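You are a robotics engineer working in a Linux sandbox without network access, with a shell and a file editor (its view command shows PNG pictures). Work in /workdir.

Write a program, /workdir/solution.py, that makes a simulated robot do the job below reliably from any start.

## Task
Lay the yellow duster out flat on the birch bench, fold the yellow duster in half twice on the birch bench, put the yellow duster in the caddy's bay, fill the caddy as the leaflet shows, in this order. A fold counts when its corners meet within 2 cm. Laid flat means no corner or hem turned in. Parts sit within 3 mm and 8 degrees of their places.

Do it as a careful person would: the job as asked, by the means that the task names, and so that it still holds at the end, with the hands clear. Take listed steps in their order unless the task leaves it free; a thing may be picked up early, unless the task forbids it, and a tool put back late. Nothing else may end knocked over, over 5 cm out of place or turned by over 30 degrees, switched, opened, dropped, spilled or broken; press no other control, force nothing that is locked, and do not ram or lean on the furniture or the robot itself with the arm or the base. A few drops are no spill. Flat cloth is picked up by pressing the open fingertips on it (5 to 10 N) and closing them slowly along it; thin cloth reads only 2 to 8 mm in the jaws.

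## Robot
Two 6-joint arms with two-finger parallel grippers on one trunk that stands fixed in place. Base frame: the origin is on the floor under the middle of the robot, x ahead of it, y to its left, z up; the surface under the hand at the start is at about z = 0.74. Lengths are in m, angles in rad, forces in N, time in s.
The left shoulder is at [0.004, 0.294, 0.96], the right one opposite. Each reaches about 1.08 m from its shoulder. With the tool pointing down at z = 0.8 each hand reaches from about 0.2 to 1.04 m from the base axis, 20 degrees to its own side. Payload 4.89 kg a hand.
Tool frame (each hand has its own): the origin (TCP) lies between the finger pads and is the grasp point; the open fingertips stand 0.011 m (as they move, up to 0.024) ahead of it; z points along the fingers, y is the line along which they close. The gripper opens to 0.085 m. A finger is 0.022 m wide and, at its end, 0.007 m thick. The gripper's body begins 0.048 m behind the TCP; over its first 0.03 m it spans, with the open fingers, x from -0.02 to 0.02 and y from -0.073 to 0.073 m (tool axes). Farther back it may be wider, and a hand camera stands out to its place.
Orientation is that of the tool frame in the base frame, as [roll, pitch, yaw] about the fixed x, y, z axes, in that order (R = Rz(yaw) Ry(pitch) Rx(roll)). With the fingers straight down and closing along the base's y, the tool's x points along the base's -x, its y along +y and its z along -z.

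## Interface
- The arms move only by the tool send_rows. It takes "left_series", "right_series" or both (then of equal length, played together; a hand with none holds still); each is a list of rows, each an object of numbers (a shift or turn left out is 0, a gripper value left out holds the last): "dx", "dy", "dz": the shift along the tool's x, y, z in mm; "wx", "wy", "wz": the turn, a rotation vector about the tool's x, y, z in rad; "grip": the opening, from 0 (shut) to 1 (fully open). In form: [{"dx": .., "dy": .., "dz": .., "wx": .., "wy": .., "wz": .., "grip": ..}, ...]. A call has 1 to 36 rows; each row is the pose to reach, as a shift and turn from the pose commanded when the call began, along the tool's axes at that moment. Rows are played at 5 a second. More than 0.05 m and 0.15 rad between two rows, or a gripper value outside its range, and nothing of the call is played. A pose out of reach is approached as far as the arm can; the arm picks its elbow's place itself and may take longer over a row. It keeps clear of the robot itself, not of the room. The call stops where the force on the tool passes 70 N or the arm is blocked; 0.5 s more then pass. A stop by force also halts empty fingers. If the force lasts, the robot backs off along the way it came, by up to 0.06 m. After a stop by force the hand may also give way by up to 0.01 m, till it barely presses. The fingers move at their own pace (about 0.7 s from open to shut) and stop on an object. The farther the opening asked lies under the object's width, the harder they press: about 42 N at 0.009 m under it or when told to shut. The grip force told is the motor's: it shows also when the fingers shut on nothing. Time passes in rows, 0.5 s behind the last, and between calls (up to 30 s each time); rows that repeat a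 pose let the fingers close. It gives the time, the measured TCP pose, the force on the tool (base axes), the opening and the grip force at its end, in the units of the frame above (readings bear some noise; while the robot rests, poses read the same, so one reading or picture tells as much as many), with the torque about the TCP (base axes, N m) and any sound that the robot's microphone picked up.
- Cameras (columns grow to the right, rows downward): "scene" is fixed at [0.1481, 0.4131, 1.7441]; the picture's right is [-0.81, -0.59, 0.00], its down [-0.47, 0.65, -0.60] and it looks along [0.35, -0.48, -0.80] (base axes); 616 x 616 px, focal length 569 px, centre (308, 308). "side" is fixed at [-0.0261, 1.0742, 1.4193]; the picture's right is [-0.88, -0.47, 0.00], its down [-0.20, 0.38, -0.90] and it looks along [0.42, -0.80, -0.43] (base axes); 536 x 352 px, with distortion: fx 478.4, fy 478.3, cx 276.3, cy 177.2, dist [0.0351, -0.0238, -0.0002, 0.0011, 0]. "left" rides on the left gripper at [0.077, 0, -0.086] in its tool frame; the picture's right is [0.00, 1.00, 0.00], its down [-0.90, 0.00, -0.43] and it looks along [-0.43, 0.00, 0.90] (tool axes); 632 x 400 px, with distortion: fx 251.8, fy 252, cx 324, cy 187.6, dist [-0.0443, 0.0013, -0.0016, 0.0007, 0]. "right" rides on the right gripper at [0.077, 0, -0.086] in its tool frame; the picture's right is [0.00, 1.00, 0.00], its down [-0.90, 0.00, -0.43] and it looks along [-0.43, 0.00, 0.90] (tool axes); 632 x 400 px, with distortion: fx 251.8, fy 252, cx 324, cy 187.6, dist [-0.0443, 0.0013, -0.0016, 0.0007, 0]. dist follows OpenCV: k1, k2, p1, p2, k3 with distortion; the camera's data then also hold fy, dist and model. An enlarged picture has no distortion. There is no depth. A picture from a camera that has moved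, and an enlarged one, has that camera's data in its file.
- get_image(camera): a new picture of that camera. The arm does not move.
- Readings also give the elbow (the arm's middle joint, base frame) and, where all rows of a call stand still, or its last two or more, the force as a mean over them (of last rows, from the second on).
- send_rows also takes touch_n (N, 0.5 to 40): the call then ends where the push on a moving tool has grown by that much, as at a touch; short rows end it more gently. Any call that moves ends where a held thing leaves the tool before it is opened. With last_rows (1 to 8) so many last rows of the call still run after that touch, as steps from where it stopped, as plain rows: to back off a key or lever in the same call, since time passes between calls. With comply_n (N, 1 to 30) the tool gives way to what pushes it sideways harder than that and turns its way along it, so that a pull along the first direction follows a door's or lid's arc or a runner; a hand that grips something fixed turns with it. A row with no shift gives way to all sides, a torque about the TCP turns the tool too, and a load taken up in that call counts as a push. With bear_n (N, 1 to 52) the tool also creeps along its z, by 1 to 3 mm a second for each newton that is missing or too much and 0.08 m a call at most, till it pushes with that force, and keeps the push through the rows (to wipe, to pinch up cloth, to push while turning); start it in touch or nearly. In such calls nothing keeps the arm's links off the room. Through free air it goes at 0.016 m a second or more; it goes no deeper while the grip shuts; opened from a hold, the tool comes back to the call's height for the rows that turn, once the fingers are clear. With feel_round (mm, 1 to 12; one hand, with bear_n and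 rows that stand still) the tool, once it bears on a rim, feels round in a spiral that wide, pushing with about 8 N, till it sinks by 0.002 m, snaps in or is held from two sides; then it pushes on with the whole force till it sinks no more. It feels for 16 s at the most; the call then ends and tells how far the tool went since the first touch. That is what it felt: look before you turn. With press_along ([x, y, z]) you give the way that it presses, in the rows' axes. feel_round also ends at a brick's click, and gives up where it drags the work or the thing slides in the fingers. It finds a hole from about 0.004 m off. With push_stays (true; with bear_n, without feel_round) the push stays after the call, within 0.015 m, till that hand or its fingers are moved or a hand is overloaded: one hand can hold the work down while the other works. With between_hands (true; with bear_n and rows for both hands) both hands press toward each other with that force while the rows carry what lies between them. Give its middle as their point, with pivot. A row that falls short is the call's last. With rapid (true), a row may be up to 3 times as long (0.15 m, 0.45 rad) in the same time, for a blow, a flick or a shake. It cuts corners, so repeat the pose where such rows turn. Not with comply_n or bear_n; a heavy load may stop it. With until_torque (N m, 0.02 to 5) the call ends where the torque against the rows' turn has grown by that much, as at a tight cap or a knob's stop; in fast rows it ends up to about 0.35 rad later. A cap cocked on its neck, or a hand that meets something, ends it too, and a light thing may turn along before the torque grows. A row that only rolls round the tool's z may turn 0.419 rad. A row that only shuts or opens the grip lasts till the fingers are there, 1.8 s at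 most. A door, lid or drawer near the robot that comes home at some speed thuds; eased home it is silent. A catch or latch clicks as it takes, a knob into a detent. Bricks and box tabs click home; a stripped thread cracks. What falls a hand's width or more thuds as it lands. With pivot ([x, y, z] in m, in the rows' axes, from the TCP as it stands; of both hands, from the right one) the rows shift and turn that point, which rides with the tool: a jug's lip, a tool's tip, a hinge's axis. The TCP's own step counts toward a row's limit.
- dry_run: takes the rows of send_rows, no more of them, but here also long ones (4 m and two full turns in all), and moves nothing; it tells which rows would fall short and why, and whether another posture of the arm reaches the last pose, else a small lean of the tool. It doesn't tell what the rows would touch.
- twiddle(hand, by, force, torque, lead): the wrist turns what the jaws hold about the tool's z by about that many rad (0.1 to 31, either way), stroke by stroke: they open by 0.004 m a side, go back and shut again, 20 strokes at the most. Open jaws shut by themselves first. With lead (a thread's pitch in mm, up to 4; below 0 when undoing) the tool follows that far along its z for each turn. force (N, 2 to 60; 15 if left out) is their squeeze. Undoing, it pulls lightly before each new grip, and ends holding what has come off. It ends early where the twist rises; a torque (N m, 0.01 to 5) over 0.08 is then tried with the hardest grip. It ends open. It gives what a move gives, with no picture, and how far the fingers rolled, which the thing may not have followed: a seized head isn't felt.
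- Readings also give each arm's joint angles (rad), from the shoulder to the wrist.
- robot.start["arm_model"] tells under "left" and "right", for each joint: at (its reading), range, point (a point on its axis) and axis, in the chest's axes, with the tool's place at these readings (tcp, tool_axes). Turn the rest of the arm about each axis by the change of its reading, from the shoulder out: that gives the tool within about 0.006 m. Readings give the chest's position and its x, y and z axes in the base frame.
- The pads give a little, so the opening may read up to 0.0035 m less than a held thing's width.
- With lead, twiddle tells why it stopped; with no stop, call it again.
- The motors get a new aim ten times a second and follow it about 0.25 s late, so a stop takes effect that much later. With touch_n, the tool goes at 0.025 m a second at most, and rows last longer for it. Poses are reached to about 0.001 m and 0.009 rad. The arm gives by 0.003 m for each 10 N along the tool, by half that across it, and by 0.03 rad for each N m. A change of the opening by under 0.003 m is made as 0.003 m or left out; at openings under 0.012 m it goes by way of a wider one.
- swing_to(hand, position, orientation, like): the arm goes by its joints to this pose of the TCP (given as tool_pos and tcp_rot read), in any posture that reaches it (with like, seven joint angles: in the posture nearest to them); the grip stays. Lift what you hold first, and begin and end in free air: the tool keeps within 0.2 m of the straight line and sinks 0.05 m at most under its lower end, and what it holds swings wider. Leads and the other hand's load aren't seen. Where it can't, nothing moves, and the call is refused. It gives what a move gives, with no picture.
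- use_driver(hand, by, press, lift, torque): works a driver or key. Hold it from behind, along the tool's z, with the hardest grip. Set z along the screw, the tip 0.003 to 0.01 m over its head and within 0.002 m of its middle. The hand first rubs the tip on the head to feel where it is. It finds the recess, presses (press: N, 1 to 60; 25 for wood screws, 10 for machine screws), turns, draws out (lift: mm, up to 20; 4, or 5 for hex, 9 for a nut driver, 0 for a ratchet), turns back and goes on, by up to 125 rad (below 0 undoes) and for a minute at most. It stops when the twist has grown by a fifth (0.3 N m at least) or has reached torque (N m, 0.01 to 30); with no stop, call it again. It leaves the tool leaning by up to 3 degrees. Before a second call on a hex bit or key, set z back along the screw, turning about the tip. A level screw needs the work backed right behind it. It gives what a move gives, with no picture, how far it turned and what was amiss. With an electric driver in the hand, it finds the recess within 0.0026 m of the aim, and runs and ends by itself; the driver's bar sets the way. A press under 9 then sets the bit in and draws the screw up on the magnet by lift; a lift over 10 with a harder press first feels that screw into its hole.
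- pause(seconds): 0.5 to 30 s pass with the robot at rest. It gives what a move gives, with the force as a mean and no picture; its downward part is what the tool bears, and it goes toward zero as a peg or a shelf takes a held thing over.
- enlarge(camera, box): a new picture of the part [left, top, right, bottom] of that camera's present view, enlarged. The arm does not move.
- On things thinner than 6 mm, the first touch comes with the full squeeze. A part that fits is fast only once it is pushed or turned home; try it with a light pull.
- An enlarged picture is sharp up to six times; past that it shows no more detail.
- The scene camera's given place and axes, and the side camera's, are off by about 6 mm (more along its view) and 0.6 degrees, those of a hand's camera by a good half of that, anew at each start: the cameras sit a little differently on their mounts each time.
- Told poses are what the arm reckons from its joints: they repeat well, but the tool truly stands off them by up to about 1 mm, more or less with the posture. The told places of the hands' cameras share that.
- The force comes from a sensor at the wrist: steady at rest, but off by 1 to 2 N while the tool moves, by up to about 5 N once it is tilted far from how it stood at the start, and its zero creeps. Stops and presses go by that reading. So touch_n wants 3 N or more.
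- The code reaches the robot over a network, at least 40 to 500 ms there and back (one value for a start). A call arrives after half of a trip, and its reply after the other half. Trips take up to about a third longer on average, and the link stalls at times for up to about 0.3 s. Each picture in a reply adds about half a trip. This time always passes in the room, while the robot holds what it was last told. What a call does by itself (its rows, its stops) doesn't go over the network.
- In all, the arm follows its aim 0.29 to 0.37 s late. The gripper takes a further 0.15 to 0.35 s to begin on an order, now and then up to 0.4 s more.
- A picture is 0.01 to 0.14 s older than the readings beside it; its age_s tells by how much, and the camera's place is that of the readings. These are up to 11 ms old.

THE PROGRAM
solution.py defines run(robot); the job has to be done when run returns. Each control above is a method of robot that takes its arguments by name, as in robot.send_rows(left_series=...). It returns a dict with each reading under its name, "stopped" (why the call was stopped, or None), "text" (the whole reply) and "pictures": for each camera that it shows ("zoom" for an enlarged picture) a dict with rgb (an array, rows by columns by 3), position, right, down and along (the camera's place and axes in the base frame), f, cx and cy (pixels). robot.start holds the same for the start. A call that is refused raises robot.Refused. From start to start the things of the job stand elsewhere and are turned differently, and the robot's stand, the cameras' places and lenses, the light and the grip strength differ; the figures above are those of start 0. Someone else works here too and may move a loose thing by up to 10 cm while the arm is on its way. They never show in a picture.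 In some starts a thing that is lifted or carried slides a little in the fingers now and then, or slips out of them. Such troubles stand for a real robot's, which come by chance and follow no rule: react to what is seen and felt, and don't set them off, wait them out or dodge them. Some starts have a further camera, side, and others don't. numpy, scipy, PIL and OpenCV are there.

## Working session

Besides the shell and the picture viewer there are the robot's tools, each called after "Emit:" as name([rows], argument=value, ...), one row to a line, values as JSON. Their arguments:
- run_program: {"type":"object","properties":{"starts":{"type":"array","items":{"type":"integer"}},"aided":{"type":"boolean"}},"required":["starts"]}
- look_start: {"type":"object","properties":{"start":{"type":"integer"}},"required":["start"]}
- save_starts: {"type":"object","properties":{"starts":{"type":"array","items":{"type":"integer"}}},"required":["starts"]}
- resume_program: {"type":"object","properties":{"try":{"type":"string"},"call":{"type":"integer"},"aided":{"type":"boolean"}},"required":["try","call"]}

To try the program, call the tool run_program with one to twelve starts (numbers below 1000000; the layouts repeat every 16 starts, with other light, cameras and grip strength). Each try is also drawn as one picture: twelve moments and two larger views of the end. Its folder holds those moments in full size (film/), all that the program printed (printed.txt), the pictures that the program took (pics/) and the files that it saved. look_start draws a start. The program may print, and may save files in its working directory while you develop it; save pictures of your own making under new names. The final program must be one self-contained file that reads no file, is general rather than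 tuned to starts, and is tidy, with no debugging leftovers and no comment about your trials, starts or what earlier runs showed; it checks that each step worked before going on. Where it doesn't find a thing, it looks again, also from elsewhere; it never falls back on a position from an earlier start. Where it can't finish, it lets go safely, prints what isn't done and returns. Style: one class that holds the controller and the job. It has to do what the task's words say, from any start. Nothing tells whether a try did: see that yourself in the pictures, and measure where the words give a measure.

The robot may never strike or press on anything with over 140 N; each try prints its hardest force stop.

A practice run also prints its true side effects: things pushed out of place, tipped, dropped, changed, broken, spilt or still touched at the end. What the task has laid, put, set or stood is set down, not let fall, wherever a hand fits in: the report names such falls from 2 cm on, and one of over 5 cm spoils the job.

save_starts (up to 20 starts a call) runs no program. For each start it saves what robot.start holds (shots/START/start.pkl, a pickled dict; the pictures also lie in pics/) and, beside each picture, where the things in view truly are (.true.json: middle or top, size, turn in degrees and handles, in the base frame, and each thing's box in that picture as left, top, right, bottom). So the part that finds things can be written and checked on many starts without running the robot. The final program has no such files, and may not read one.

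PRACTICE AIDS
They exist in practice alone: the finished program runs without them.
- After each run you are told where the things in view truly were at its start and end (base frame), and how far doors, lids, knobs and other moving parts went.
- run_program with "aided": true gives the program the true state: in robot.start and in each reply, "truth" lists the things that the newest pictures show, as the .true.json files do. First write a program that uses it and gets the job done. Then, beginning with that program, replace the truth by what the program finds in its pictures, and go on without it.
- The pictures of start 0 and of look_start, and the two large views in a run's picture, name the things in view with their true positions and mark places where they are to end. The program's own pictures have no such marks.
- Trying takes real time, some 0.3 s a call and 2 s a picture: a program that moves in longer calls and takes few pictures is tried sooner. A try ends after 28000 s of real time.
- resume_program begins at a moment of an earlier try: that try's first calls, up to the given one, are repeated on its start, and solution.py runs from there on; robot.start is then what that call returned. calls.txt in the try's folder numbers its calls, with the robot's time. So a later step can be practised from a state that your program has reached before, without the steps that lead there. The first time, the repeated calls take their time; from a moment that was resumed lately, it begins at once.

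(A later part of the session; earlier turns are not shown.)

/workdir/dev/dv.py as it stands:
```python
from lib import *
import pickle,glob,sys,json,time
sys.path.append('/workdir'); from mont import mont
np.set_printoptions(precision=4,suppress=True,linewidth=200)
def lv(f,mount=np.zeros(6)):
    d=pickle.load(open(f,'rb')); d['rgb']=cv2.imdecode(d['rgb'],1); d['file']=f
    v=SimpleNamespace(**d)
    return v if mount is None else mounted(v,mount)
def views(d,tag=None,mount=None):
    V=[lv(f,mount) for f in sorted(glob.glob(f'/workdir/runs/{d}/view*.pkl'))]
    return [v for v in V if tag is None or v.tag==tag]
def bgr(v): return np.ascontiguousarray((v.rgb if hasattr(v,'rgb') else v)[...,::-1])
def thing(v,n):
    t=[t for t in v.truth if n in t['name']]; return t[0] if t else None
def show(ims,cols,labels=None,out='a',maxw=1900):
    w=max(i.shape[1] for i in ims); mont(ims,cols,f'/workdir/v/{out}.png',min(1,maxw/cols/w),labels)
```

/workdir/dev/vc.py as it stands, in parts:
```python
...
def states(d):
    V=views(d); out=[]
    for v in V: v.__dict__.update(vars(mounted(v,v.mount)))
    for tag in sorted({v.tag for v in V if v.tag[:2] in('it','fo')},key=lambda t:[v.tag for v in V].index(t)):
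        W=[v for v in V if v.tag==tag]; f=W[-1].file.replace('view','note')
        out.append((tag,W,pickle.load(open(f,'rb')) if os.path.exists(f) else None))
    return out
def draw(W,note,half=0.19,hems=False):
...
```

```bash
cd /workdir/dev; cat src/50_ctl.py; cat /workdir/runs/028_start10/log.txt | cut -c1-260 | head -40; ls /workdir/runs/028_start10 /workdir/runs/028_start10/film
```

```text
class CaddyJob:
    """Controls the two arms and does the job with them."""

    def __init__(self, robot):
        self.robot = robot
        self.reading = dict(robot.start)
        chest = np.array(self.reading["chest axes"]).T
        self.shoulder = {hand: self.reading["chest position"] + chest @ robot.start["arm_model"][hand]["point"][0]
                         for hand in HANDS}
        self.aim = {hand: self.measured(hand) for hand in HANDS}
        self.aim_known = dict.fromkeys(HANDS, True)
        self.opening = dict.fromkeys(HANDS, OPEN)
        self.mount = {hand: np.zeros(6) for hand in HANDS}
        self.wood = dict.fromkeys(HANDS)
        self.corner = None          # the bench's near right corner
        self.caddy = None           # x, y and yaw
        self.board = None           # x, y and yaw
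        self.duster = None          # x and y of its middle
        self.spine = 0.0            # the heading from its middle to its last fold
        self.blocks = {}            # hulls round the things that stay where they are
        self.parts = [SimpleNamespace(paint=paint, kind=kind, socket=socket, foot=None, axis=UP, seated=False, tried=[])
                      for paint, kind, socket in PARTS]
        self.load = None            # the part in the right hand, with its foot and axis in the tool frame

    # ------------------------------------------------------------ moving

    def measured(self, hand):
        axes = Rotation.from_euler("xyz", self.reading[hand + "_tcp_rot"]).as_matrix()
        return self.unwound(hand, pose_from(self.reading[hand + "_tool_pos"], axes))

    def force(self, hand):
        return np.array(self.reading[hand + "_contact_force"])

    def width(self, hand):
        return self.reading[hand + "_grip_width"]

    def off_by(self, goals):
        return max(length(self.measured(hand)[:3] - goal[:3]) for hand, goal in goals.items())

    def pan(self, hand, wrist):
        """The heading of the arm when its wrist is over this place."""
        out = wrist[..., :2] - self.shoulder[hand][:2]
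        return heading(out) + np.sign(self.shoulder[hand][1]) * np.arcsin(np.minimum(0.134 / length(out), 1))

    def unwound(self, hand, poses):
        """The same poses, with yaw counted from the middle of the wrist's range."""
        poses = np.array(poses, float)
        pan = self.pan(hand, poses[..., :3] - 0.242 * axes_of(poses)[..., 2])
        poses[..., 3] = pan + wrap(poses[..., 3] - pan)
        return poses

    def play(self, rows, grips=None, **options):
        """Send each hand through its poses, one a row; tells why the robot stopped early, if it did.

        Cloth that leaves the fingers is no reason to stop.
        """
        first, count = 0, len(next(iter(rows.values())))
        while first < count:
            series = {}
            for hand, poses in rows.items():
                poses = np.asarray(poses)[first:first + 36]
                axes = axes_of(self.aim[hand])
                steps = np.hstack([(poses[:, :3] - self.aim[hand][:3]) @ axes * 1000,
                                   Rotation.from_matrix(axes.T @ axes_of(poses)).as_rotvec()])
                series[hand + "_series"] = [dict(zip(("dx", "dy", "dz", "wx", "wy", "wz"), step))
                                            for step in steps.tolist()]
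                if grips is not None:
                    for row, opening in zip(series[hand + "_series"], grips[first:first + 36]):
                        row["grip"] = float(np.clip(opening / OPEN, 0, 1))
                        self.opening[hand] = opening
                self.aim[hand] = poses[-1].copy()
            reply = self.robot.send_rows(**series, **options)
            self.reading.update(reply)
            for hand in rows:
                cut_short = reply["stopped"] or "bear_n" in options or hand + " hand out of reach" in reply["text"]
                if cut_short or not self.aim_known[hand]:
                    self.aim[hand] = self.measured(hand)
                    self.aim_known[hand] = not cut_short and length(self.force(hand)) < 3
            slip = re.search(r"row (\d+).*left the tool", reply["stopped"] or "")
            if reply["stopped"] and (self.load or not slip):
                return reply["stopped"]
            misses = [length(np.asarray(poses)[first:first + 36] - self.aim[hand]) for hand, poses in rows.items()]
            first += 1 + np.argmin(np.sum(misses, 0)[:int(slip[1])]) if slip else 36
        return None

    def rows_through(self, goals, speed, starts=None):
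        """Rows that lead each hand through its waypoints, all in step, easing in and out."""
        ways = {hand: np.vstack([(starts or self.aim)[hand], poses]) for hand, poses in goals.items()}
        for points in ways.values():
            points[:, 3] = np.unwrap(points[:, 3])
        legs = [np.diff(points, axis=0) for points in ways.values()]
        spans = np.max([np.maximum(length(leg[:, :3]) / speed, (np.abs(leg[:, 3]) + length(leg[:, 4:])) / 0.72)
                        for leg in legs], 0) + 1e-6
        knots = np.concatenate([[0], np.cumsum(spans)])
        count = int(np.ceil(knots[-1] * 5))
        pace = np.array([0.5] + [1.0] * (count - 1) + [0.5]) if count > 2 else np.ones(count)
        times = np.cumsum(pace) / pace.sum() * knots[-1]
        return {hand: np.stack([np.interp(times, knots, column) for column in points.T], 1)
                for hand, points in ways.items()}

    def move(self, goals, speed=0.24, grip=None, **options):
        rows = self.rows_through(goals, speed)
        count = len(next(iter(rows.values())))
        return self.play(rows, None if grip is None else [grip] * count, **options)

    def set_grip(self, hands, openings, **options):
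        """Work the fingers through these openings while the hands stand still."""
        return self.play({hand: [self.aim[hand]] * len(openings) for hand in hands}, openings, **options)

    # ------------------------------------------------------------ looking

    def look(self, hand, at=None):
        """A picture from a hand's camera; given points, an enlarged one that just shows them."""
        if at is None:
            picture = self.robot.get_image(camera=hand)["pictures"][hand]
        else:
            whole = self.camera_of(hand)
            pixels = project(whole, at)
            size = np.array(whole.rgb.shape[1::-1])
            low, high = pixels.min(0), pixels.max(0)
            half = size / 2 * np.clip(np.max((high - low) / size), 1 / 6, 1)
            middle = np.clip((low + high) / 2, half, size - half)
            box = np.round([*(middle - half), *(middle + half)]).astype(int).tolist()
            picture = self.robot.enlarge(camera=hand, box=box)["pictures"]["zoom"]
        view = mounted(view_from(picture), self.mount[hand])
        view.wood, view.clear = self.wood[hand], clear_of_fingers(view, self.measured(hand), self.width(hand))
        return view

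    def camera_of(self, hand, pose=None):
        """The hand's camera as it would stand at a pose."""
        view, start = view_from(self.robot.start["pictures"][hand]), self.robot.start
        first = Rotation.from_euler("xyz", start[hand + "_tcp_rot"]).as_matrix()
        pose = self.aim[hand] if pose is None else pose
        change = axes_of(pose) @ first.T
        view.told_eye = pose[:3] + change @ (view.told_eye - start[hand + "_tool_pos"])
        view.told_axes = view.told_axes @ change.T
        return mounted(view, self.mount[hand])

    @staticmethod
    def viewpoint(target, distance, yaw, slant=(0.0, 0.0)):
        """The pose that has the target in the clear part of the picture, seen along a slant from above."""
        axes = axes_of(pose_of(target, yaw, slant))
        axes = axes @ Rotation.from_rotvec([0, 0.2, 0]).as_matrix()
        sight = axes_of(pose_of(target, yaw, slant))[:, 2]
        return pose_from(target - distance * sight - axes @ [0.077, 0, -0.086], axes)
[0 0] VARIANT sp B 0.04
[7 18] cal left [ 0.4219 -0.0202 -3.2055] [-0.0006 -0.0002  0.0015  0.0016  0.0024  0.0024] 7.548060621234836e-05 [8, 8, 8]
[18 36] SHAPE it0 stage 0 area 0.275 rect [0.135 0.218] sides [0.226 0.056 0.172 0.183] diag [0.204 0.24 ] h98 0.048 TRUE open 0.29 half 0.133 quarter 0.221 top 0.790 cz 0.766 bay 0
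[18 36] hem 0.204 [[0.478, 0.161], [0.652, 0.206]] 1.5866586004540781
[18 36] plan cost 1.5866586004540781 splay {'left': 0.5, 'right': 0.25} first 0.41023168248264347 line 1.5707963267948968 drag 0 [0.5763 0.32   0.746 ] 6
[22 52] pinched [0.0019, 0.0083] [0.0019, 0.0083] None ['left', 'right']
[28 66] pinched [0.0026] [0.0026] None ['right']
[30 73] stretch 0.08494395250898264 0.16494395250898258 0.10391982308541754 [ 1.4 -1.   0.3] [0.1 1.  0. ]
[31 74] hang [0.0019, 0.0026]
[32 78]    ! send_rows ["left hand out of reach, approached as far as the arm can: row 11 (row 11: the arm would meet the robot's body; short by 0.01 m and 0.0 rad)"]
[43 104] ERR Traceback (most recent call last):
  File "solution.py", line 1803, in run
    d=j.see_duster(); T=j.shape_log(d,'%s stage %d'%(j.tag,done))
  File "solution.py", line 1288, in see_duster
    raise RuntimeError("the duster isn't to be seen")
RuntimeError: the duster isn't to be seen

/workdir/runs/028_start10:
calls.txt
film
film.png
log.txt
note009.pkl
pics
printed.txt
solution.py
start.pkl
view001.pkl
view002.pkl
view003.pkl
view004.pkl
view005.pkl
view006.pkl
view007.pkl
view008.pkl
view009.pkl
view010.pkl
view011.pkl
view012.pkl
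view013.pkl

/workdir/runs/028_start10/film:
00_0s.png
01_11s.png
02_19s.png
03_31s.png
04_36s.png
05_50s.png
06_57s.png
07_71s.png
08_78s.png
09_89s.png
10_96s.png
11_105s.png
```

View /workdir/runs/028_start10/film.png

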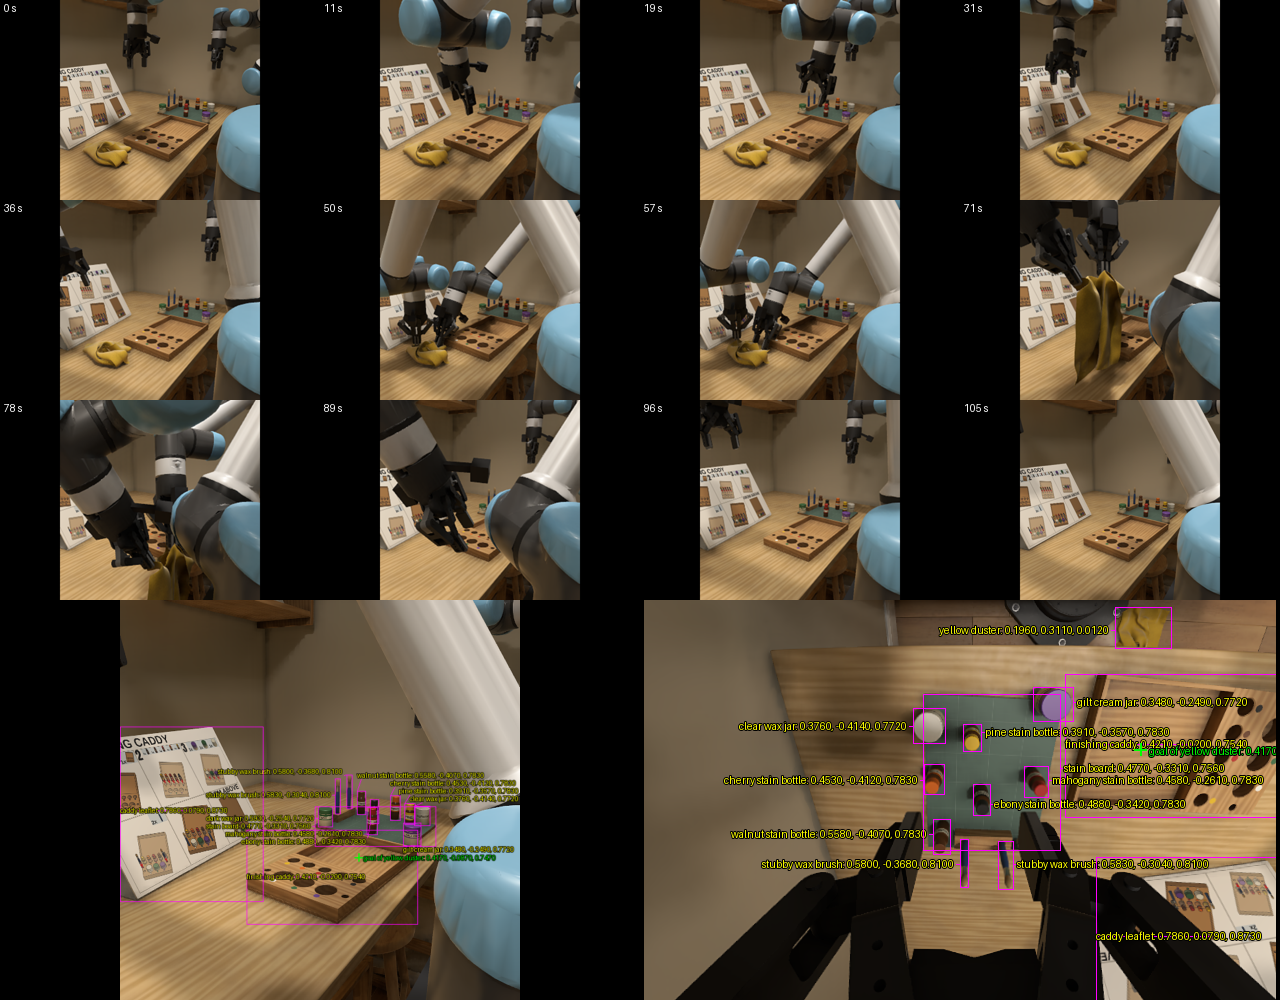

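```bash
cd /workdir/dev; sed -n 20,45p /workdir/runs/028_start10/calls.txt | cut -c1-220
```

```text
20 45.7 s send_rows
21 50.3 s send_rows
22 52.3 s send_rows
23 53.5 s send_rows
24 57.1 s send_rows
25 58.1 s send_rows
26 59.1 s send_rows
27 64.1 s send_rows
28 66.2 s send_rows
29 71.2 s send_rows
30 73.4 s send_rows
31 74.5 s send_rows
32 77.6 s send_rows
33 81.4 s send_rows
34 83.2 s send_rows
35 89.2 s send_rows
36 93.2 s send_rows
37 93.4 s get_image
38 95.7 s send_rows
39 95.9 s get_image
40 100.0 s send_rows
41 100.2 s get_image
42 104.5 s send_rows
43 104.8 s get_image
```

```bash
cd /workdir/dev; for k in 0 1 2 3 4 5 7 8 13 14 15; do echo "== $k"; grep -h "SHAPE\|PEEK\|hang\|pinched\|stretch" /workdir/runs/028_start$k/log.txt | awk '/plan smooth/{p=1} {print}' | grep -n "" | sed -n '1,200p' | grep -A9 "open 0.9[78]" | grep -v "^--" | cut -d: -f2- | sed 's/SHAPE//; s/sides.*TRUE//; s/None.*//; s/rect//; s/bay 0//' | cut -c1-130 | head -24; done | head -120
```

```text
== 0
[94 251]  it3 stage 0 area 0.965  [0.274 0.275]  open 0.97 half 0.267 quarter 0.385 top 0.752 cz 0.746 
[114 301]  it4 stage 0 area 0.977  [0.275 0.276]  open 0.98 half 0.272 quarter 0.388 top 0.749 cz 0.745 
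[118 332] pinched [0.002, 0.002] [0.002, 0.002] 
[120 332] PEEK pinch l [123. 121. 286. 281.] r [282. 278. 123. 122.] z [5. 2. 1. 3.]
[122 338] stretch 0.23786214526187494 0.26786214526187496 0.24467488891855507 [-0.1 -5.5 -0.7] [-1.6  4.7  0.9]
[123 338] hang [0.002, 0.002]
[125 338] PEEK hang l [125. 118. 288. 269.] r [280. 272. 120. 121.] z [45. 52. 52. 48.]
[127 343] PEEK laid l [124. 120. 285. 218.] r [281. 275. 123.  97.] z [ 1.  4.  1. 17.]
[141 370]  it5 stage 1 area 0.490  [0.138 0.278]  open 0.50 half 0.070 quarter 0.272 top 0.760 cz 0.756 
[145 388] pinched [0.0017, 0.0025] [0.0017, 0.0025] 
[147 393] stretch 0.17101033626941042 0.18101033626941043 0.18101033626941043 [ 0.4 -2.8 -0.5] [-1.   0.9  1. ]
== 1
[106 268]  it4 stage 0 area 0.982  [0.274 0.277]  open 0.97 half 0.271 quarter 0.385 top 0.750 cz 0.741 
[126 315]  it5 stage 0 area 0.982  [0.275 0.275]  open 0.98 half 0.273 quarter 0.387 top 0.747 cz 0.741 
[130 335] pinched [0.0022, 0.0022] [0.0022, 0.0022] 
[132 335] PEEK pinch l [124. 123. 286. 283.] r [283. 278. 123. 124.] z [1. 1. 1. 1.]
[134 340] stretch 0.2375434420463156 0.3475434420463157 0.24597481995145726 [ 1.  -2.8  0.1] [ 0.1  2.1 -0.2]
[135 340] hang [0.0022, 0.0022]
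[137 340] PEEK hang l [125. 124. 288. 286.] r [285. 279. 124. 127.] z [46. 47. 48. 43.]
[139 345] PEEK laid l [126. 124. 288. 288.] r [287. 280. 124. 126.] z [2. 3. 3. 1.]
[153 371]  it6 stage 1 area 0.502  [0.139 0.279]  open 0.51 half 0.007 quarter 0.279 top 0.747 cz 0.743 
[157 392] pinched [0.0065, 0.0022] [0.0014, 0.0022] 
[159 392] PEEK pinch l [122. 113. 122. 143.] r [167. 160. 166. 172.] z [3. 2. 1. 1.]
== 2
[119 306]  it4 stage 0 area 0.974  [0.275 0.278]  open 0.97 half 0.269 quarter 0.383 top 0.752 cz 0.741 
[139 350]  it5 stage 0 area 0.979  [0.274 0.275]  open 0.97 half 0.272 quarter 0.387 top 0.747 cz 0.741 
[143 365] pinched [0.002, 0.002] [0.002, 0.002] 
[145 365] PEEK pinch l [124. 121. 280. 278.] r [286. 284. 122. 123.] z [1. 1. 1. 1.]
[147 370] stretch 0.23692210965865754 0.33692210965865765 0.24646493899738314 [ 0.4 -1.4 -0.6] [-0.4  1.1 -0.1]
[148 372] hang [0.002, 0.002]
[150 372] PEEK hang l [126. 120. 284. 279.] r [289. 283. 123. 125.] z [45. 51. 48. 46.]
[152 376] PEEK laid l [128. 123. 283. 283.] r [289. 285. 122. 124.] z [1. 3. 3. 2.]
[166 402]  it6 stage 1 area 0.498  [0.138 0.277]  open 0.52 half 0.005 quarter 0.276 top 0.749 cz 0.743 
[170 424] pinched [0.002, 0.0016] [0.002, 0.0016] 
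[172 424] PEEK pinch l [139. 123. 123. 135.] r [172. 161. 162. 165.] z [1. 1. 1. 4.]
== 3
[84 212]  it3 stage 0 area 0.969  [0.275 0.277]  open 0.97 half 0.267 quarter 0.382 top 0.752 cz 0.746 
[104 260]  it4 stage 0 area 0.986  [0.277 0.277]  open 0.98 half 0.271 quarter 0.386 top 0.747 cz 0.742 
[108 287] pinched [0.0015, 0.0015] [0.0015, 0.0015] 
[110 287] PEEK pinch l [132. 120. 284. 283.] r [293. 275. 105. 135.] z [2. 1. 1. 1.]
[112 292] stretch 0.2378219567659356 0.3478219567659357 0.24219443990771444 [ 0.5 -2.9 -0.1] [0.7 2.9 0.2]
[113 293] hang [0.0015, 0.0015]
[115 293] PEEK hang l [126. 109. 282. 276.] r [294. 273. 105. 138.] z [48. 62. 67. 32.]
[117 298] PEEK laid l [124. 103. 281. 277.] r [299. 274. 108. 138.] z [1. 2. 1. 8.]
[131 324]  it5 stage 1 area 0.535  [0.147 0.294]  open 0.55 half 0.041 quarter 0.296 top 0.762 cz 0.748 
[136 343] pinched [0.0019, 0.0] [0.0019, 0.0] 
[142 358] pinched [0.0015] [0.0015] 
== 4
[62 170]  it2 stage 0 area 0.971  [0.274 0.278]  open 0.97 half 0.270 quarter 0.387 top 0.753 cz 0.750 
[82 224]  it3 stage 0 area 0.976  [0.275 0.276]  open 0.97 half 0.273 quarter 0.386 top 0.751 cz 0.747 
[86 243] pinched [0.002, 0.0017] [0.002, 0.0017] 
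[88 243] PEEK pinch l [285. 280. 123. 120.] r [124. 118. 282. 280.] z [3. 1. 1. 7.]
[90 249] stretch 0.23634627033958108 0.3363462703395812 0.2470038116133278 [-0.2 -2.8 -0.2] [ 0.4  2.9 -0.4]
[91 250] hang [0.002, 0.0017]
[93 250] PEEK hang l [287. 282. 124. 122.] r [124. 121. 286. 282.] z [46. 48. 48. 49.]
[95 256] PEEK laid l [286. 281. 119. 119.] r [125. 123. 288. 283.] z [3. 1. 1. 8.]
[109 286]  it4 stage 1 area 0.506  [0.14 0.28]  open 0.52 half 0.009 quarter 0.280 top 0.751 cz 0.748 
[113 309] pinched [0.0048, 0.0025] [0.002, 0.0025] 
[115 309] PEEK pinch l [123. 123. 126. 106.] r [168. 164. 167. 155.] z [6. 1. 1. 9.]
== 5
[88 218]  it3 stage 0 area 0.986  [0.276 0.277]  open 0.98 half 0.274 quarter 0.386 top 0.749 cz 0.746 
[92 241] pinched [0.002, 0.002] [0.002, 0.002] 
[94 241] PEEK pinch l [287. 284. 123. 120.] r [123. 124. 278. 281.] z [1. 1. 1. 6.]
[96 246] stretch 0.23972055526660183 0.34972055526660195 0.24760824909963491 [-0.7 -2.3  0.2] [ 0.3  3.  -0.7]
[97 246] hang [0.002, 0.002]
[99 246] PEEK hang l [289. 285. 125. 122.] r [125. 127. 278. 282.] z [46. 43. 45. 48.]
[101 251] PEEK laid l [289. 288. 123. 121.] r [125. 126. 283. 282.] z [ 2.  1. 11. 15.]
[116 277]  it4 stage 1 area 0.502  [0.139 0.278]  open 0.52 half 0.005 quarter 0.275 top 0.755 cz 0.755 
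[120 297] pinched [0.0056, 0.0036] [0.0023, 0.002] 
[122 297] PEEK pinch l [160. 162. 155. 152.] r [123. 125. 123. 118.] z [ 3.  1. 13. 16.]
[195 483]  it7 stage 0 area 0.970  [0.275 0.276]  open 0.97 half 0.268 quarter 0.381 top 0.748 cz 0.744 
[215 531]  it8 stage 0 area 0.980  [0.275 0.276]  open 0.98 half 0.273 quarter 0.387 top 0.747 cz 0.743 
[219 552] pinched [0.002, 0.0068] [0.002, 0.0016] 
[221 552] PEEK pinch l [122. 284. 281. 122.] r [280. 113. 119. 281.] z [3. 2. 1. 3.]
[223 557] stretch 0.23773721944193152 0.3477372194419316 0.24915085662046285 [-0.2 -2.1  0.9] [-0.1  2.2 -0.8]
[224 558] hang [0.002, 0.0016]
[226 558] PEEK hang l [122. 285. 283. 126.] r [283. 115. 121. 287.] z [51. 54. 48. 45.]
[228 563] PEEK laid l [122. 288. 284. 126.] r [281. 114. 115. 285.] z [7. 2. 1. 1.]
[243 589]  it9 stage 1 area 0.475  [0.136 0.279]  open 0.49 half 0.007 quarter 0.278 top 0.764 cz 0.747 
[247 612] pinched [0.0044, 0.0036] [0.0016, 0.0036] 
[249 612] PEEK pinch l [126. 125. 130. 129.] r [158. 157. 160. 162.] z [7. 2. 1. 1.]
== 7
[62 148]  it2 stage 0 area 0.954  [0.274 0.275]  open 0.97 half 0.274 quarter 0.375 top 0.751 cz 0.741 
[82 195]  it3 stage 0 area 0.975  [0.276 0.276]  open 0.98 half 0.275 quarter 0.387 top 0.749 cz 0.742 
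[86 218] pinched [0.0, 0.0009] [0.0, 0.0003] 
[92 242] pinched [0.0015, 0.0021] [0.0015, 0.0021] 
[94 242] PEEK pinch l [293. 278. 121. 126.] r [126. 123. 276. 278.] z [1. 1. 1. 1.]
[96 247] stretch 0.23676549935313018 0.3567654993531303 0.24569440815563445 [-0.2 -2.9  0.2] [-0.4  2.9 -0.1]
[97 248] hang [0.0015, 0.0021]
[99 248] PEEK hang l [296. 281. 123. 118.] r [126. 127. 277. 267.] z [47. 43. 47. 56.]
[101 252] PEEK laid l [294. 284. 123. 119.] r [126. 126. 278. 277.] z [2. 1. 5. 6.]
[115 277]  it4 stage 1 area 0.498  [0.138 0.279]  open 0.52 half 0.013 quarter 0.277 top 0.760 cz 0.746 
[119 304] pinched [0.0015, 0.0045] [0.0015, 0.0045] 
== 8
[104 255]  it4 stage 0 area 0.968  [0.275 0.276]  open 0.97 half 0.273 quarter 0.385 top 0.747 cz 0.743 
[108 274] pinched [0.0016, 0.0012] [0.0016, 0.0012] 
[115 294] pinched [0.0005] [0.0] 
[121 312] pinched [0.0021] [0.0016] 
[123 312] PEEK pinch l [122. 123. 286. 274.] r [283. 277. 119. 120.] z [3. 1. 1. 1.]
[125 318] stretch 0.23485340952041867 0.33485340952041875 0.25000267380801494 [-0.3 -2.7  0. ] [-0.9  0.6  0.1]
[126 319] hang [0.0016, 0.0016]
[128 319] PEEK hang l [133. 131. 295. 282.] r [283. 276. 117. 127.] z [37. 39. 56. 43.]
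[130 324] PEEK laid l [130. 129. 298. 291.] r [282. 276. 120. 125.] z [1. 2. 1. 1.]
[144 350]  it5 stage 1 area 0.486  [0.137 0.279]  open 0.49 half 0.011 quarter 0.278 top 0.759 cz 0.742 
== 13
[76 183]  it2 stage 0 area 0.979  [0.274 0.276]  open 0.98 half 0.272 quarter 0.386 top 0.747 cz 0.744 
[97 227]  it3 stage 0 area 0.982  [0.275 0.277]  open 0.98 half 0.272 quarter 0.389 top 0.747 cz 0.744 
[101 254] pinched [0.002, 0.002] [0.002, 0.002] 
[103 254] PEEK pinch l [287. 277. 122. 124.] r [123. 121. 285. 283.] z [4. 1. 1. 1.]
[105 258] stretch 0.23670148141236247 0.34670148141236257 0.24525637358232608 [-1.  -2.1  0.1] [-0.1  2.8 -0.8]
[106 259] hang [0.002, 0.0016]
[108 259] PEEK hang l [285. 269. 125. 125.] r [122. 121. 286. 282.] z [50. 48. 46. 45.]
[110 264] PEEK laid l [288. 280. 122. 123.] r [124. 121. 286. 283.] z [3. 1. 2. 5.]
[124 289]  it4 stage 1 area 0.504  [0.14  0.282]  open 0.52 half 0.009 quarter 0.281 top 0.748 cz 0.746 
[128 312] pinched [0.0024, 0.002] [0.0024, 0.002] 
[130 312] PEEK pinch l [162. 157. 162. 157.] r [120. 117. 134. 122.] z [7. 1. 2. 5.]
[219 521]  it8 stage 0 area 0.961  [0.275 0.277]  open 0.97 half 0.274 quarter 0.378 top 0.751 cz 0.744 
[223 544] pinched [0.0016, 0.002] [0.0016, 0.002] 
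[225 544] PEEK pinch l [121. 284. 274. 112.] r [275. 106. 135. 280.] z [3. 4. 2. 1.]
```

```bash
cd /workdir/dev; cat > t30.py <<'E'
from vc import *
ims=[];lab=[]
for a in sys.argv[2:]:
    d,*tags=a.split(':'); S={t:(W,n) for t,W,n in states(d)}
    for t in tags:
        im,o=draw(*S[t],half=0.16); ims.append(im); lab.append(f'{d[4:]} {t} {o}')
show(ims,int(sys.argv[1]),lab)
E
python t30.py 4 028_start1:it6:it7 028_start2:it6:it7 028_start4:it4:it5 028_start5:it4:it5 028_start7:it4:it5 028_start8:it5:it6 028_start13:it4:it5 028_start15:it3:it4; for k in 1 2 4 5 7 8 13 14 15; do echo "== $k"; grep -A9 "stage 1 " /workdir/runs/028_start$k/log.txt | head -10 | grep -v "stage 1 "| sed 's/SHAPE//; s/sides.*TRUE//; s/None.*//; s/rect//; s/bay 0//' | cut -c1-150 | grep -v "^.* hem\|PEEK pinch"; done
```

```text
== 1
[153 371] plan cost 0.6770777552827771 splay {'left': 0, 'right': 0.25} first -3.1326563969117487 line -4.71238898038469 drag 0 [0.5525 0.2    0.752 ]
[157 392] pinched [0.0065, 0.0022] [0.0014, 0.0022] 
[161 398] stretch 0.09663941816233369 0.19663941816233366 0.0953404171529291 [ 0.8 -3.   0.1] [ 0.9  3.6 -0.8]
[162 399] hang [0.0014, 0.0022]
[164 399] PEEK hang l [182. 114. 126. 204.] r [176. 163. 170. 170.] z [ 1. 59. 46.  1.]
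[166 404] PEEK laid l [189. 112. 120. 222.] r [180. 164. 172. 177.] z [1. 2. 2. 2.]
[180 431]  it7 stage 2 area 0.339  [0.19  0.198]  open 0.35 half 0.075 quarter 0.182 top 0.774 cz 0.742 
== 2
[166 402] plan cost 0.6598829089992824 splay {'left': 0, 'right': 0.25} first 3.1370207162149932 line 1.5707963267948966 drag 0 [0.4525 0.245  0.752 ]
[170 424] pinched [0.002, 0.0016] [0.002, 0.0016] 
[174 431] stretch 0.09531188524723706 0.18531188524723702 0.09130163748734695 [-0.3 -2.4 -0.4] [-0.6  2.8  0.7]
[175 432] hang [0.002, 0.0016]
[177 432] PEEK hang l [206. 123. 124. 197.] r [175. 160. 166. 170.] z [ 1. 46. 47.  1.]
[179 436] PEEK laid l [226. 122. 121. 221.] r [188. 162. 165. 179.] z [ 2.  5.  3. 14.]
[182 446] OFF 0.011693587986584797
[184 454] OFF 0.005468185737006839
== 4
[109 286] plan cost 0.6409542515778553 splay {'left': 0, 'right': 0.25} first 3.1255675924194337 line 1.5707963267948966 drag 0 [0.5525 0.245  0.752 ]
[113 309] pinched [0.0048, 0.0025] [0.002, 0.0025] 
[117 317] stretch 0.09688766238672637 0.18688766238672633 0.08990644375672772 [ 0.1 -3.9 -0.9] [ 0.5  4.7 -0.9]
[118 318] hang [0.002, 0.0025]
[120 318] PEEK hang l [ 92. 131. 132. 118.] r [161. 160. 170. 163.] z [93. 40. 39. 54.]
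[122 323] PEEK laid l [ 93. 125. 132. 107.] r [166. 162. 167. 160.] z [1. 5. 1. 1.]
[125 336] OFF 0.01128583182578929
[127 343] OFF 0.008105518168278328
== 5
[116 277] plan cost 0.9662319154722683 splay {'left': 0.25, 'right': 0.45} first -0.0013859873194922011 line 1.5707963267948963 drag 0 [0.5525 0.255  
[120 297] pinched [0.0056, 0.0036] [0.0023, 0.002] 
[124 304] stretch 0.09626201127471153 0.1662620112747115 0.08699408967051124 [-0.1 -2.5  0.8] [-0.5  5.  -1.5]
[125 305] hang [0.0023, 0.002]
[127 305] PEEK hang l [159. 170. 165. 153.] r [125. 187. 175. 118.] z [45.  1.  7. 53.]
[129 310] PEEK laid l [155. 165. 162. 154.] r [122. 189. 181. 120.] z [ 1.  1. 13.  6.]
[136 329] OFF 0.006356130692286299
[144 338]  it5 stage 2 area 0.317  [0.171 0.188]  open 0.32 half 0.017 quarter 0.106 top 0.766 cz 0.753 
== 7
[115 277] plan cost 0.697032057919819 splay {'left': 0, 'right': 0.25} first -3.127228694789988 line -4.71238898038469 drag 0 [0.5025 0.23   0.752 ] 6
[119 304] pinched [0.0015, 0.0045] [0.0015, 0.0045] 
[123 311] stretch 0.0965720552357434 0.20657205523574335 0.10610706611425465 [-0.9 -3.3  0.2] [-0.2  3.6 -0.6]
[124 312] hang [0.0015, 0.0015]
[126 312] PEEK hang l [126. 174. 173. 125.] r [180. 176. 178. 173.] z [48.  2.  1. 46.]
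[128 316] PEEK laid l [126. 177. 184. 116.] r [178. 173. 174. 158.] z [1. 7. 1. 1.]
[142 341]  it5 stage 2 area 0.316  [0.172 0.185]  open 0.32 half 0.024 quarter 0.109 top 0.768 cz 0.747 
== 8
[144 350] plan cost 0.7162290602460069 splay {'left': 0, 'right': 0.25} first -3.0894028073115383 line -4.71238898038469 drag 0 [0.5025 0.22   0.752 ]
[148 375] pinched [0.0016, 0.0023] [0.0016, 0.0023] 
[152 381] stretch 0.09409974059292996 0.17409974059292993 0.08520075292374012 [-0.3 -3.6  0.4] [-2.   1.6 -0.2]
[153 382] hang [0.0021, 0.0023]
[155 382] PEEK hang l [184. 122. 120. 183.] r [172. 161. 159. 171.] z [ 1. 48. 50.  1.]
[157 387] PEEK laid l [203. 123. 123. 197.] r [178. 165. 171. 174.] z [2. 6. 1. 5.]
[160 397] OFF 0.01098999545040855
[162 404] OFF 0.00582669346465311
== 13
[124 289] plan cost 0.9939492887200052 splay {'left': 0.5, 'right': 0.25} first 0.017645046425925227 line 1.5707963267948966 drag 0 [0.5025 0.38   0.7
[128 312] pinched [0.0024, 0.002] [0.0024, 0.002] 
[132 318] stretch 0.0963678069299024 0.21636780692990235 0.08934003416436165 [-3.1 -3.8  0.4] [-0.4  4.2 -0.7]
[133 319] hang [0.0024, 0.0016]
[135 319] PEEK hang l [162. 158. 165. 163.] r [108. 147. 148. 127.] z [69. 25. 22. 43.]
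[137 324] PEEK laid l [155. 147. 162. 162.] r [ 85. 144. 145. 126.] z [1. 1. 2. 1.]
[140 334] OFF 0.016983815825661847
[152 352]  it5 stage 2 area 0.302  [0.169 0.178]  open 0.30 half 0.069 quarter 0.111 top 0.769 cz 0.742 
== 14
[131 309] plan cost 0.6712439972208357 splay {'left': 0, 'right': 0.25} first 3.1174131059293986 line 1.5707963267948966 drag 0 [0.5525 0.165  0.752 ]
[135 331] pinched [0.0022, 0.0022] [0.0019, 0.0019] 
[139 338]    ! send_rows ['stopped in row 12 (left hand): the held thing left the tool; the commanded pose is now the measured one']
[140 341] stretch 0.09584612087479323 0.18584612087479319 0.18601285751551322 [-0.6  0.6  0.9] [ 0.   0.6 -0.2]
[141 342] hang [0.0004, 0.0019]
[143 342] PEEK hang l [272. 237. 209. 204.] r [172. 174. 154. 154.] z [ 1.  1. 22. 21.]
[145 345] PEEK laid l [235. 162. 127. 157.] r [118.  58.  84.  97.] z [2. 1. 1. 0.]
[159 371]  it6 stage 2 area 0.219  [0.129 0.164]  open 0.22 half 0.079 quarter 0.110 top 0.799 cz 0.743 
== 15
[87 191] plan cost 0.9666730169872066 splay {'left': 0.7, 'right': 0} first -0.010081704966766194 line 1.5707963267948966 drag 0 [0.5025 0.3    0.752 
[91 211] pinched [0.0032, 0.0021] [0.0032, 0.0021] 
[95 218] stretch 0.09564483245446077 0.23564483245446072 0.0917698112682566 [ 1.1 -0.4 -1.8] [0.2 3.  0. ]
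[96 219] hang [0.0028, 0.0021]
[98 219] PEEK hang l [170. 164. 168. 167.] r [125. 123. 158. 160.] z [48. 48. 14. 13.]
[100 223] PEEK laid l [169. 143. 164. 165.] r [125.  96. 159. 158.] z [2. 1. 1. 1.]
[102 228]    ! send_rows ['right hand out of reach, approached as far as the arm can: row 5 (row 5: joint 3 at its end (1 is at the shoulder); short b
[114 250]  it4 stage 2 area 0.298  [0.157 0.17 ]  open 0.30 half 0.030 quarter 0.078 top 0.768 cz 0.742 
```

View /workdir/v/a.png

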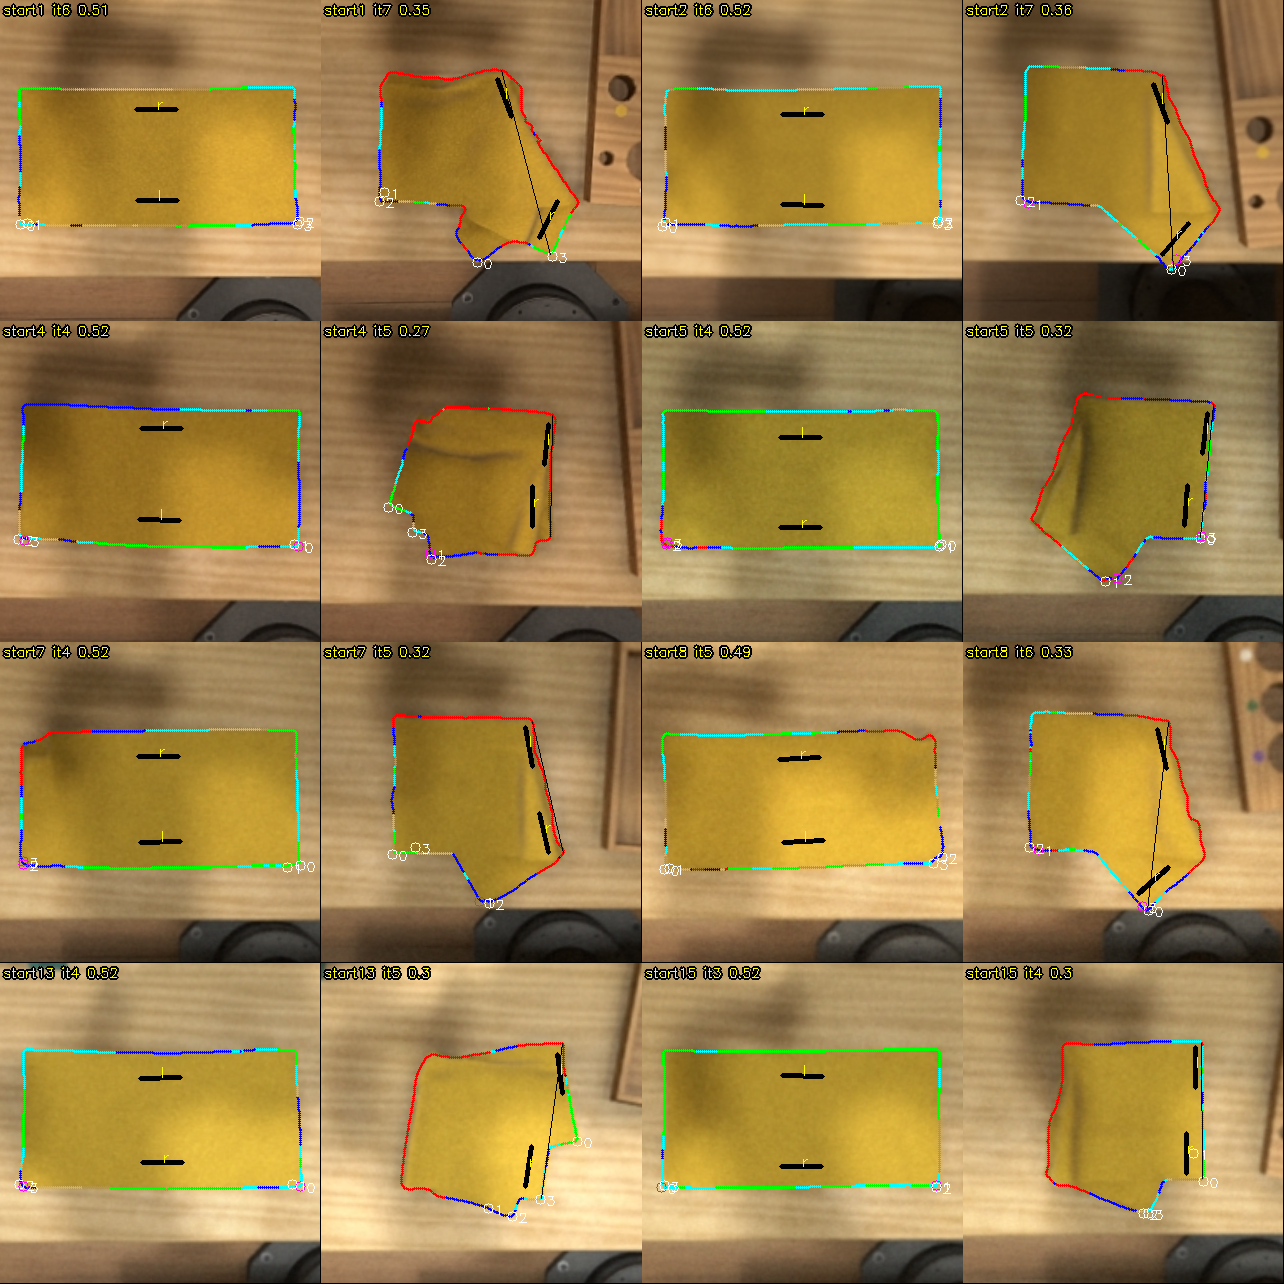

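```bash
cd /workdir/dev; cat src/10_geom.py | sed -n 1,154p | grep -v '^\s*$' | head -130; cat src/00_head.py; grep -n "BAY" src/30_caddy.py | head -5
```

```text
# ---------------------------------------------------------------- geometry
def unit(v):
    v = np.asarray(v, float)
    return v / np.maximum(np.linalg.norm(v, axis=-1, keepdims=True), 1e-12)
def length(v):
    return np.linalg.norm(v, axis=-1)
def wrap(angle):
    return (angle + np.pi) % (2 * np.pi) - np.pi
def heading(v):
    v = np.asarray(v)
    return np.arctan2(v[..., 1], v[..., 0])
def way(angle):
    """The horizontal unit vector with this heading."""
    return np.stack([np.cos(angle), np.sin(angle)], -1)
def across(v):
    """A horizontal vector turned a quarter turn to the left."""
    v = np.asarray(v)
    return np.stack([-v[..., 1], v[..., 0]], -1)
def turned(v, angle):
    v = np.asarray(v, float)
    return v * np.cos(angle) + across(v) * np.sin(angle)
def at_height(xy, z):
    xy = np.asarray(xy, float)[..., :2]
    return np.concatenate([xy, np.broadcast_to(np.asarray(z, float)[..., None], xy.shape[:-1] + (1,))], -1)
def box_round(middle, half):
    """The corners of an upright box."""
    return middle + np.array(list(itertools.product((-1, 1), repeat=3))) * half
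def pose_of(place, yaw=0.0, lean=(0.0, 0.0)):
    return np.array([*place, yaw, *lean], float)
def raised(pose, by, along=UP):
    return pose + np.concatenate([by * along, np.zeros(3)])
def axes_of(pose):
    """The tool's axes (as columns) at a pose, or at each of many."""
    pose = np.asarray(pose, float)
    flat = pose.reshape(-1, 6)
    swing = Rotation.from_rotvec(np.stack([flat[:, 5], -flat[:, 4], 0 * flat[:, 4]], 1))
    twist = Rotation.from_rotvec(flat[:, 3:4] * UP)
    return ((swing * twist).as_matrix() @ DOWN).reshape(pose.shape[:-1] + (3, 3))
def lean_along(direction):
    return unit(direction[:2]) * np.arccos(np.clip(-direction[2], -1, 1))
def pose_from(place, axes):
    lean = lean_along(axes[:, 2])
    twist = Rotation.from_rotvec([-lean[1], lean[0], 0]).as_matrix() @ axes @ DOWN
    return pose_of(place, heading(twist[:, 0]), lean)
def tip_reach(opening):
    """How far the fingertips stand ahead of the TCP at this opening."""
    return np.sqrt(0.0575 ** 2 - (opening / 2 - 0.0055) ** 2) - 0.033
def tip_pose(tip, yaw, lean, opening):
    """The pose that has the middle of the fingertips at this place."""
    pose = pose_of(tip, yaw, lean)
    pose[:3] -= tip_reach(opening) * axes_of(pose)[:, 2]
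    return pose
def hand_balls(opening):
    """Balls (x, y, z, radius in the tool frame) that cover the gripper and its camera."""
    half, tip = opening / 2, tip_reach(opening)
    balls = [(0, 0, -0.092, 0.040), (0, 0, -0.125, 0.042), (0.05, 0, -0.112, 0.018)]
    balls += [(0.082 + dx, dy, -0.098 + dx * 0.48, 0.019) for dx in (-0.011, 0.011) for dy in (-0.011, 0.011)]
    for side in (-1, 1):
        balls += [(x, side * (half + 0.0037), tip - z, 0.0037)
                  for x in (-0.0075, 0, 0.0075) for z in (0.0037, 0.010, 0.017, 0.025, 0.033)]
        balls += [(x, side * (half + y), tip - z, r) for x in (-0.007, 0.007)
                  for y, z, r in ((0.006, 0.030, 0.006), (0.009, 0.039, 0.008), (0.018, 0.048, 0.009),
                                  (0.024, 0.058, 0.008))]
        balls += [(0, side * (0.045 + half * 0.35), -0.062, 0.016), (0, side * (0.012 + half / 2), -0.058, 0.02)]
    return np.array(balls)
def arm_balls(shoulder, poses):
    """Balls that cover the arm at each pose, their radii, and how far each pose is within reach.
    The arm is solved in the posture that it starts in, with the elbow up.
    """
    side = np.sign(shoulder[1])
    axes = axes_of(poses)
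    along = axes[:, :, 2]
    wrist = poses[:, :3] - 0.242 * along
    span = length(wrist[:, :2] - shoulder[:2])
    pan = heading(wrist[:, :2] - shoulder[:2]) + side * np.arcsin(np.minimum(0.134 / span, 1))
    ahead = at_height(way(pan), 0.0)
    inward = -side * np.cross(UP, ahead)
    link = unit(np.cross(along, -side * inward))
    knuckle = wrist - 0.1 * link
    out, up = np.sum((knuckle - shoulder) * ahead, 1), knuckle[:, 2] - shoulder[2]
    reach = np.hypot(out, up)
    rise = np.arctan2(up, out) + np.arccos(np.clip((0.425 ** 2 + reach ** 2 - 0.392 ** 2) / (0.85 * reach), -1, 1))
    elbow = shoulder + 0.425 * (np.cos(rise)[:, None] * ahead + np.sin(rise)[:, None] * UP)
    forearm_end = knuckle - 0.134 * inward
    roll = np.arctan2(np.sum(np.cross(link, axes[:, :, 0]) * along, 1), -np.sum(link * axes[:, :, 0], 1))
    within = np.min([0.812 - reach, reach - 0.162 + 0.65 * np.minimum(up, 0), out - 0.07, span - 0.19,
                     knuckle[:, 0] - 0.11, (2.98 - np.abs(roll)) * 0.1], 0)
    capsules = [(shoulder + 0.04 * inward, shoulder + 0.16 * inward, 0.062, 3),
                (shoulder + 0.138 * inward, elbow + 0.138 * inward, 0.052, 8),
                (elbow + 0.15 * inward, elbow + 0.02 * inward, 0.06, 3),
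                (elbow + 0.007 * inward, forearm_end + 0.007 * inward, 0.041, 10),
                (forearm_end - 0.013 * inward, knuckle, 0.042, 5),
                (knuckle - 0.02 * link, wrist, 0.042, 4),
                (wrist - 0.02 * along, wrist + 0.09 * along, 0.043, 4)]
    centres = np.stack([a + (b - a) * t for a, b, _, n in capsules for t in np.linspace(0, 1, n)], 1)
    return centres, np.array([r for _, _, r, n in capsules for _ in range(n)]), within
def box_gap(points, centre, yaw, half):
    """Distance of points from a box that is turned about the vertical."""
    offset = points - centre
    local = np.concatenate([turned(offset[..., :2], -yaw), offset[..., 2:]], -1)
    beyond = np.abs(local) - half
    return length(np.maximum(beyond, 0)) + np.minimum(beyond.max(-1), 0)
def hull_gap(points, faces):
    """Distance of points from a convex body, by the planes of its faces."""
    return (points @ faces[:, :3].T + faces[:, 3]).max(-1)
def cylinder_gap(points, foot, axis, height, radius):
    offset = points - foot
    up = offset @ axis
    beyond = np.stack([length(offset - up[..., None] * axis) - radius, np.abs(up - height / 2) - height / 2], -1)
    return length(np.maximum(beyond, 0)) + np.minimum(beyond.max(-1), 0)
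"""Lay out and fold a duster, put it in a caddy, and fill the caddy with bottles, jars and brushes.

A hand's pose is the vector [x, y, z, yaw, lean x, lean y]: the tool points down, is turned by
yaw about the vertical (at 0 its camera is on the robot's side) and then leans so that the
fingers point along the horizontal vector 'lean', by that vector's length in rad.
"""
import functools
import itertools
import re
from types import SimpleNamespace

import cv2
import numpy as np
from scipy import ndimage, optimize, spatial
from scipy.spatial.transform import Rotation

BENCH = 0.74                       # height of the bench top
BENCH_SIZE = (0.81, 1.31)
SHELF = (0.6, 0.55)                # its front edge, behind and above the front edge of the bench
HANDS = ("left", "right")
OPEN = 0.085
DOWN = np.diag([-1.0, 1.0, -1.0])
UP = np.array([0.0, 0.0, 1.0])
8:BAY_MIDDLE = (0.0, 0.067)
9:BAY_HALF = (0.094, 0.092)
10:BAY_FLOOR = 0.747
```

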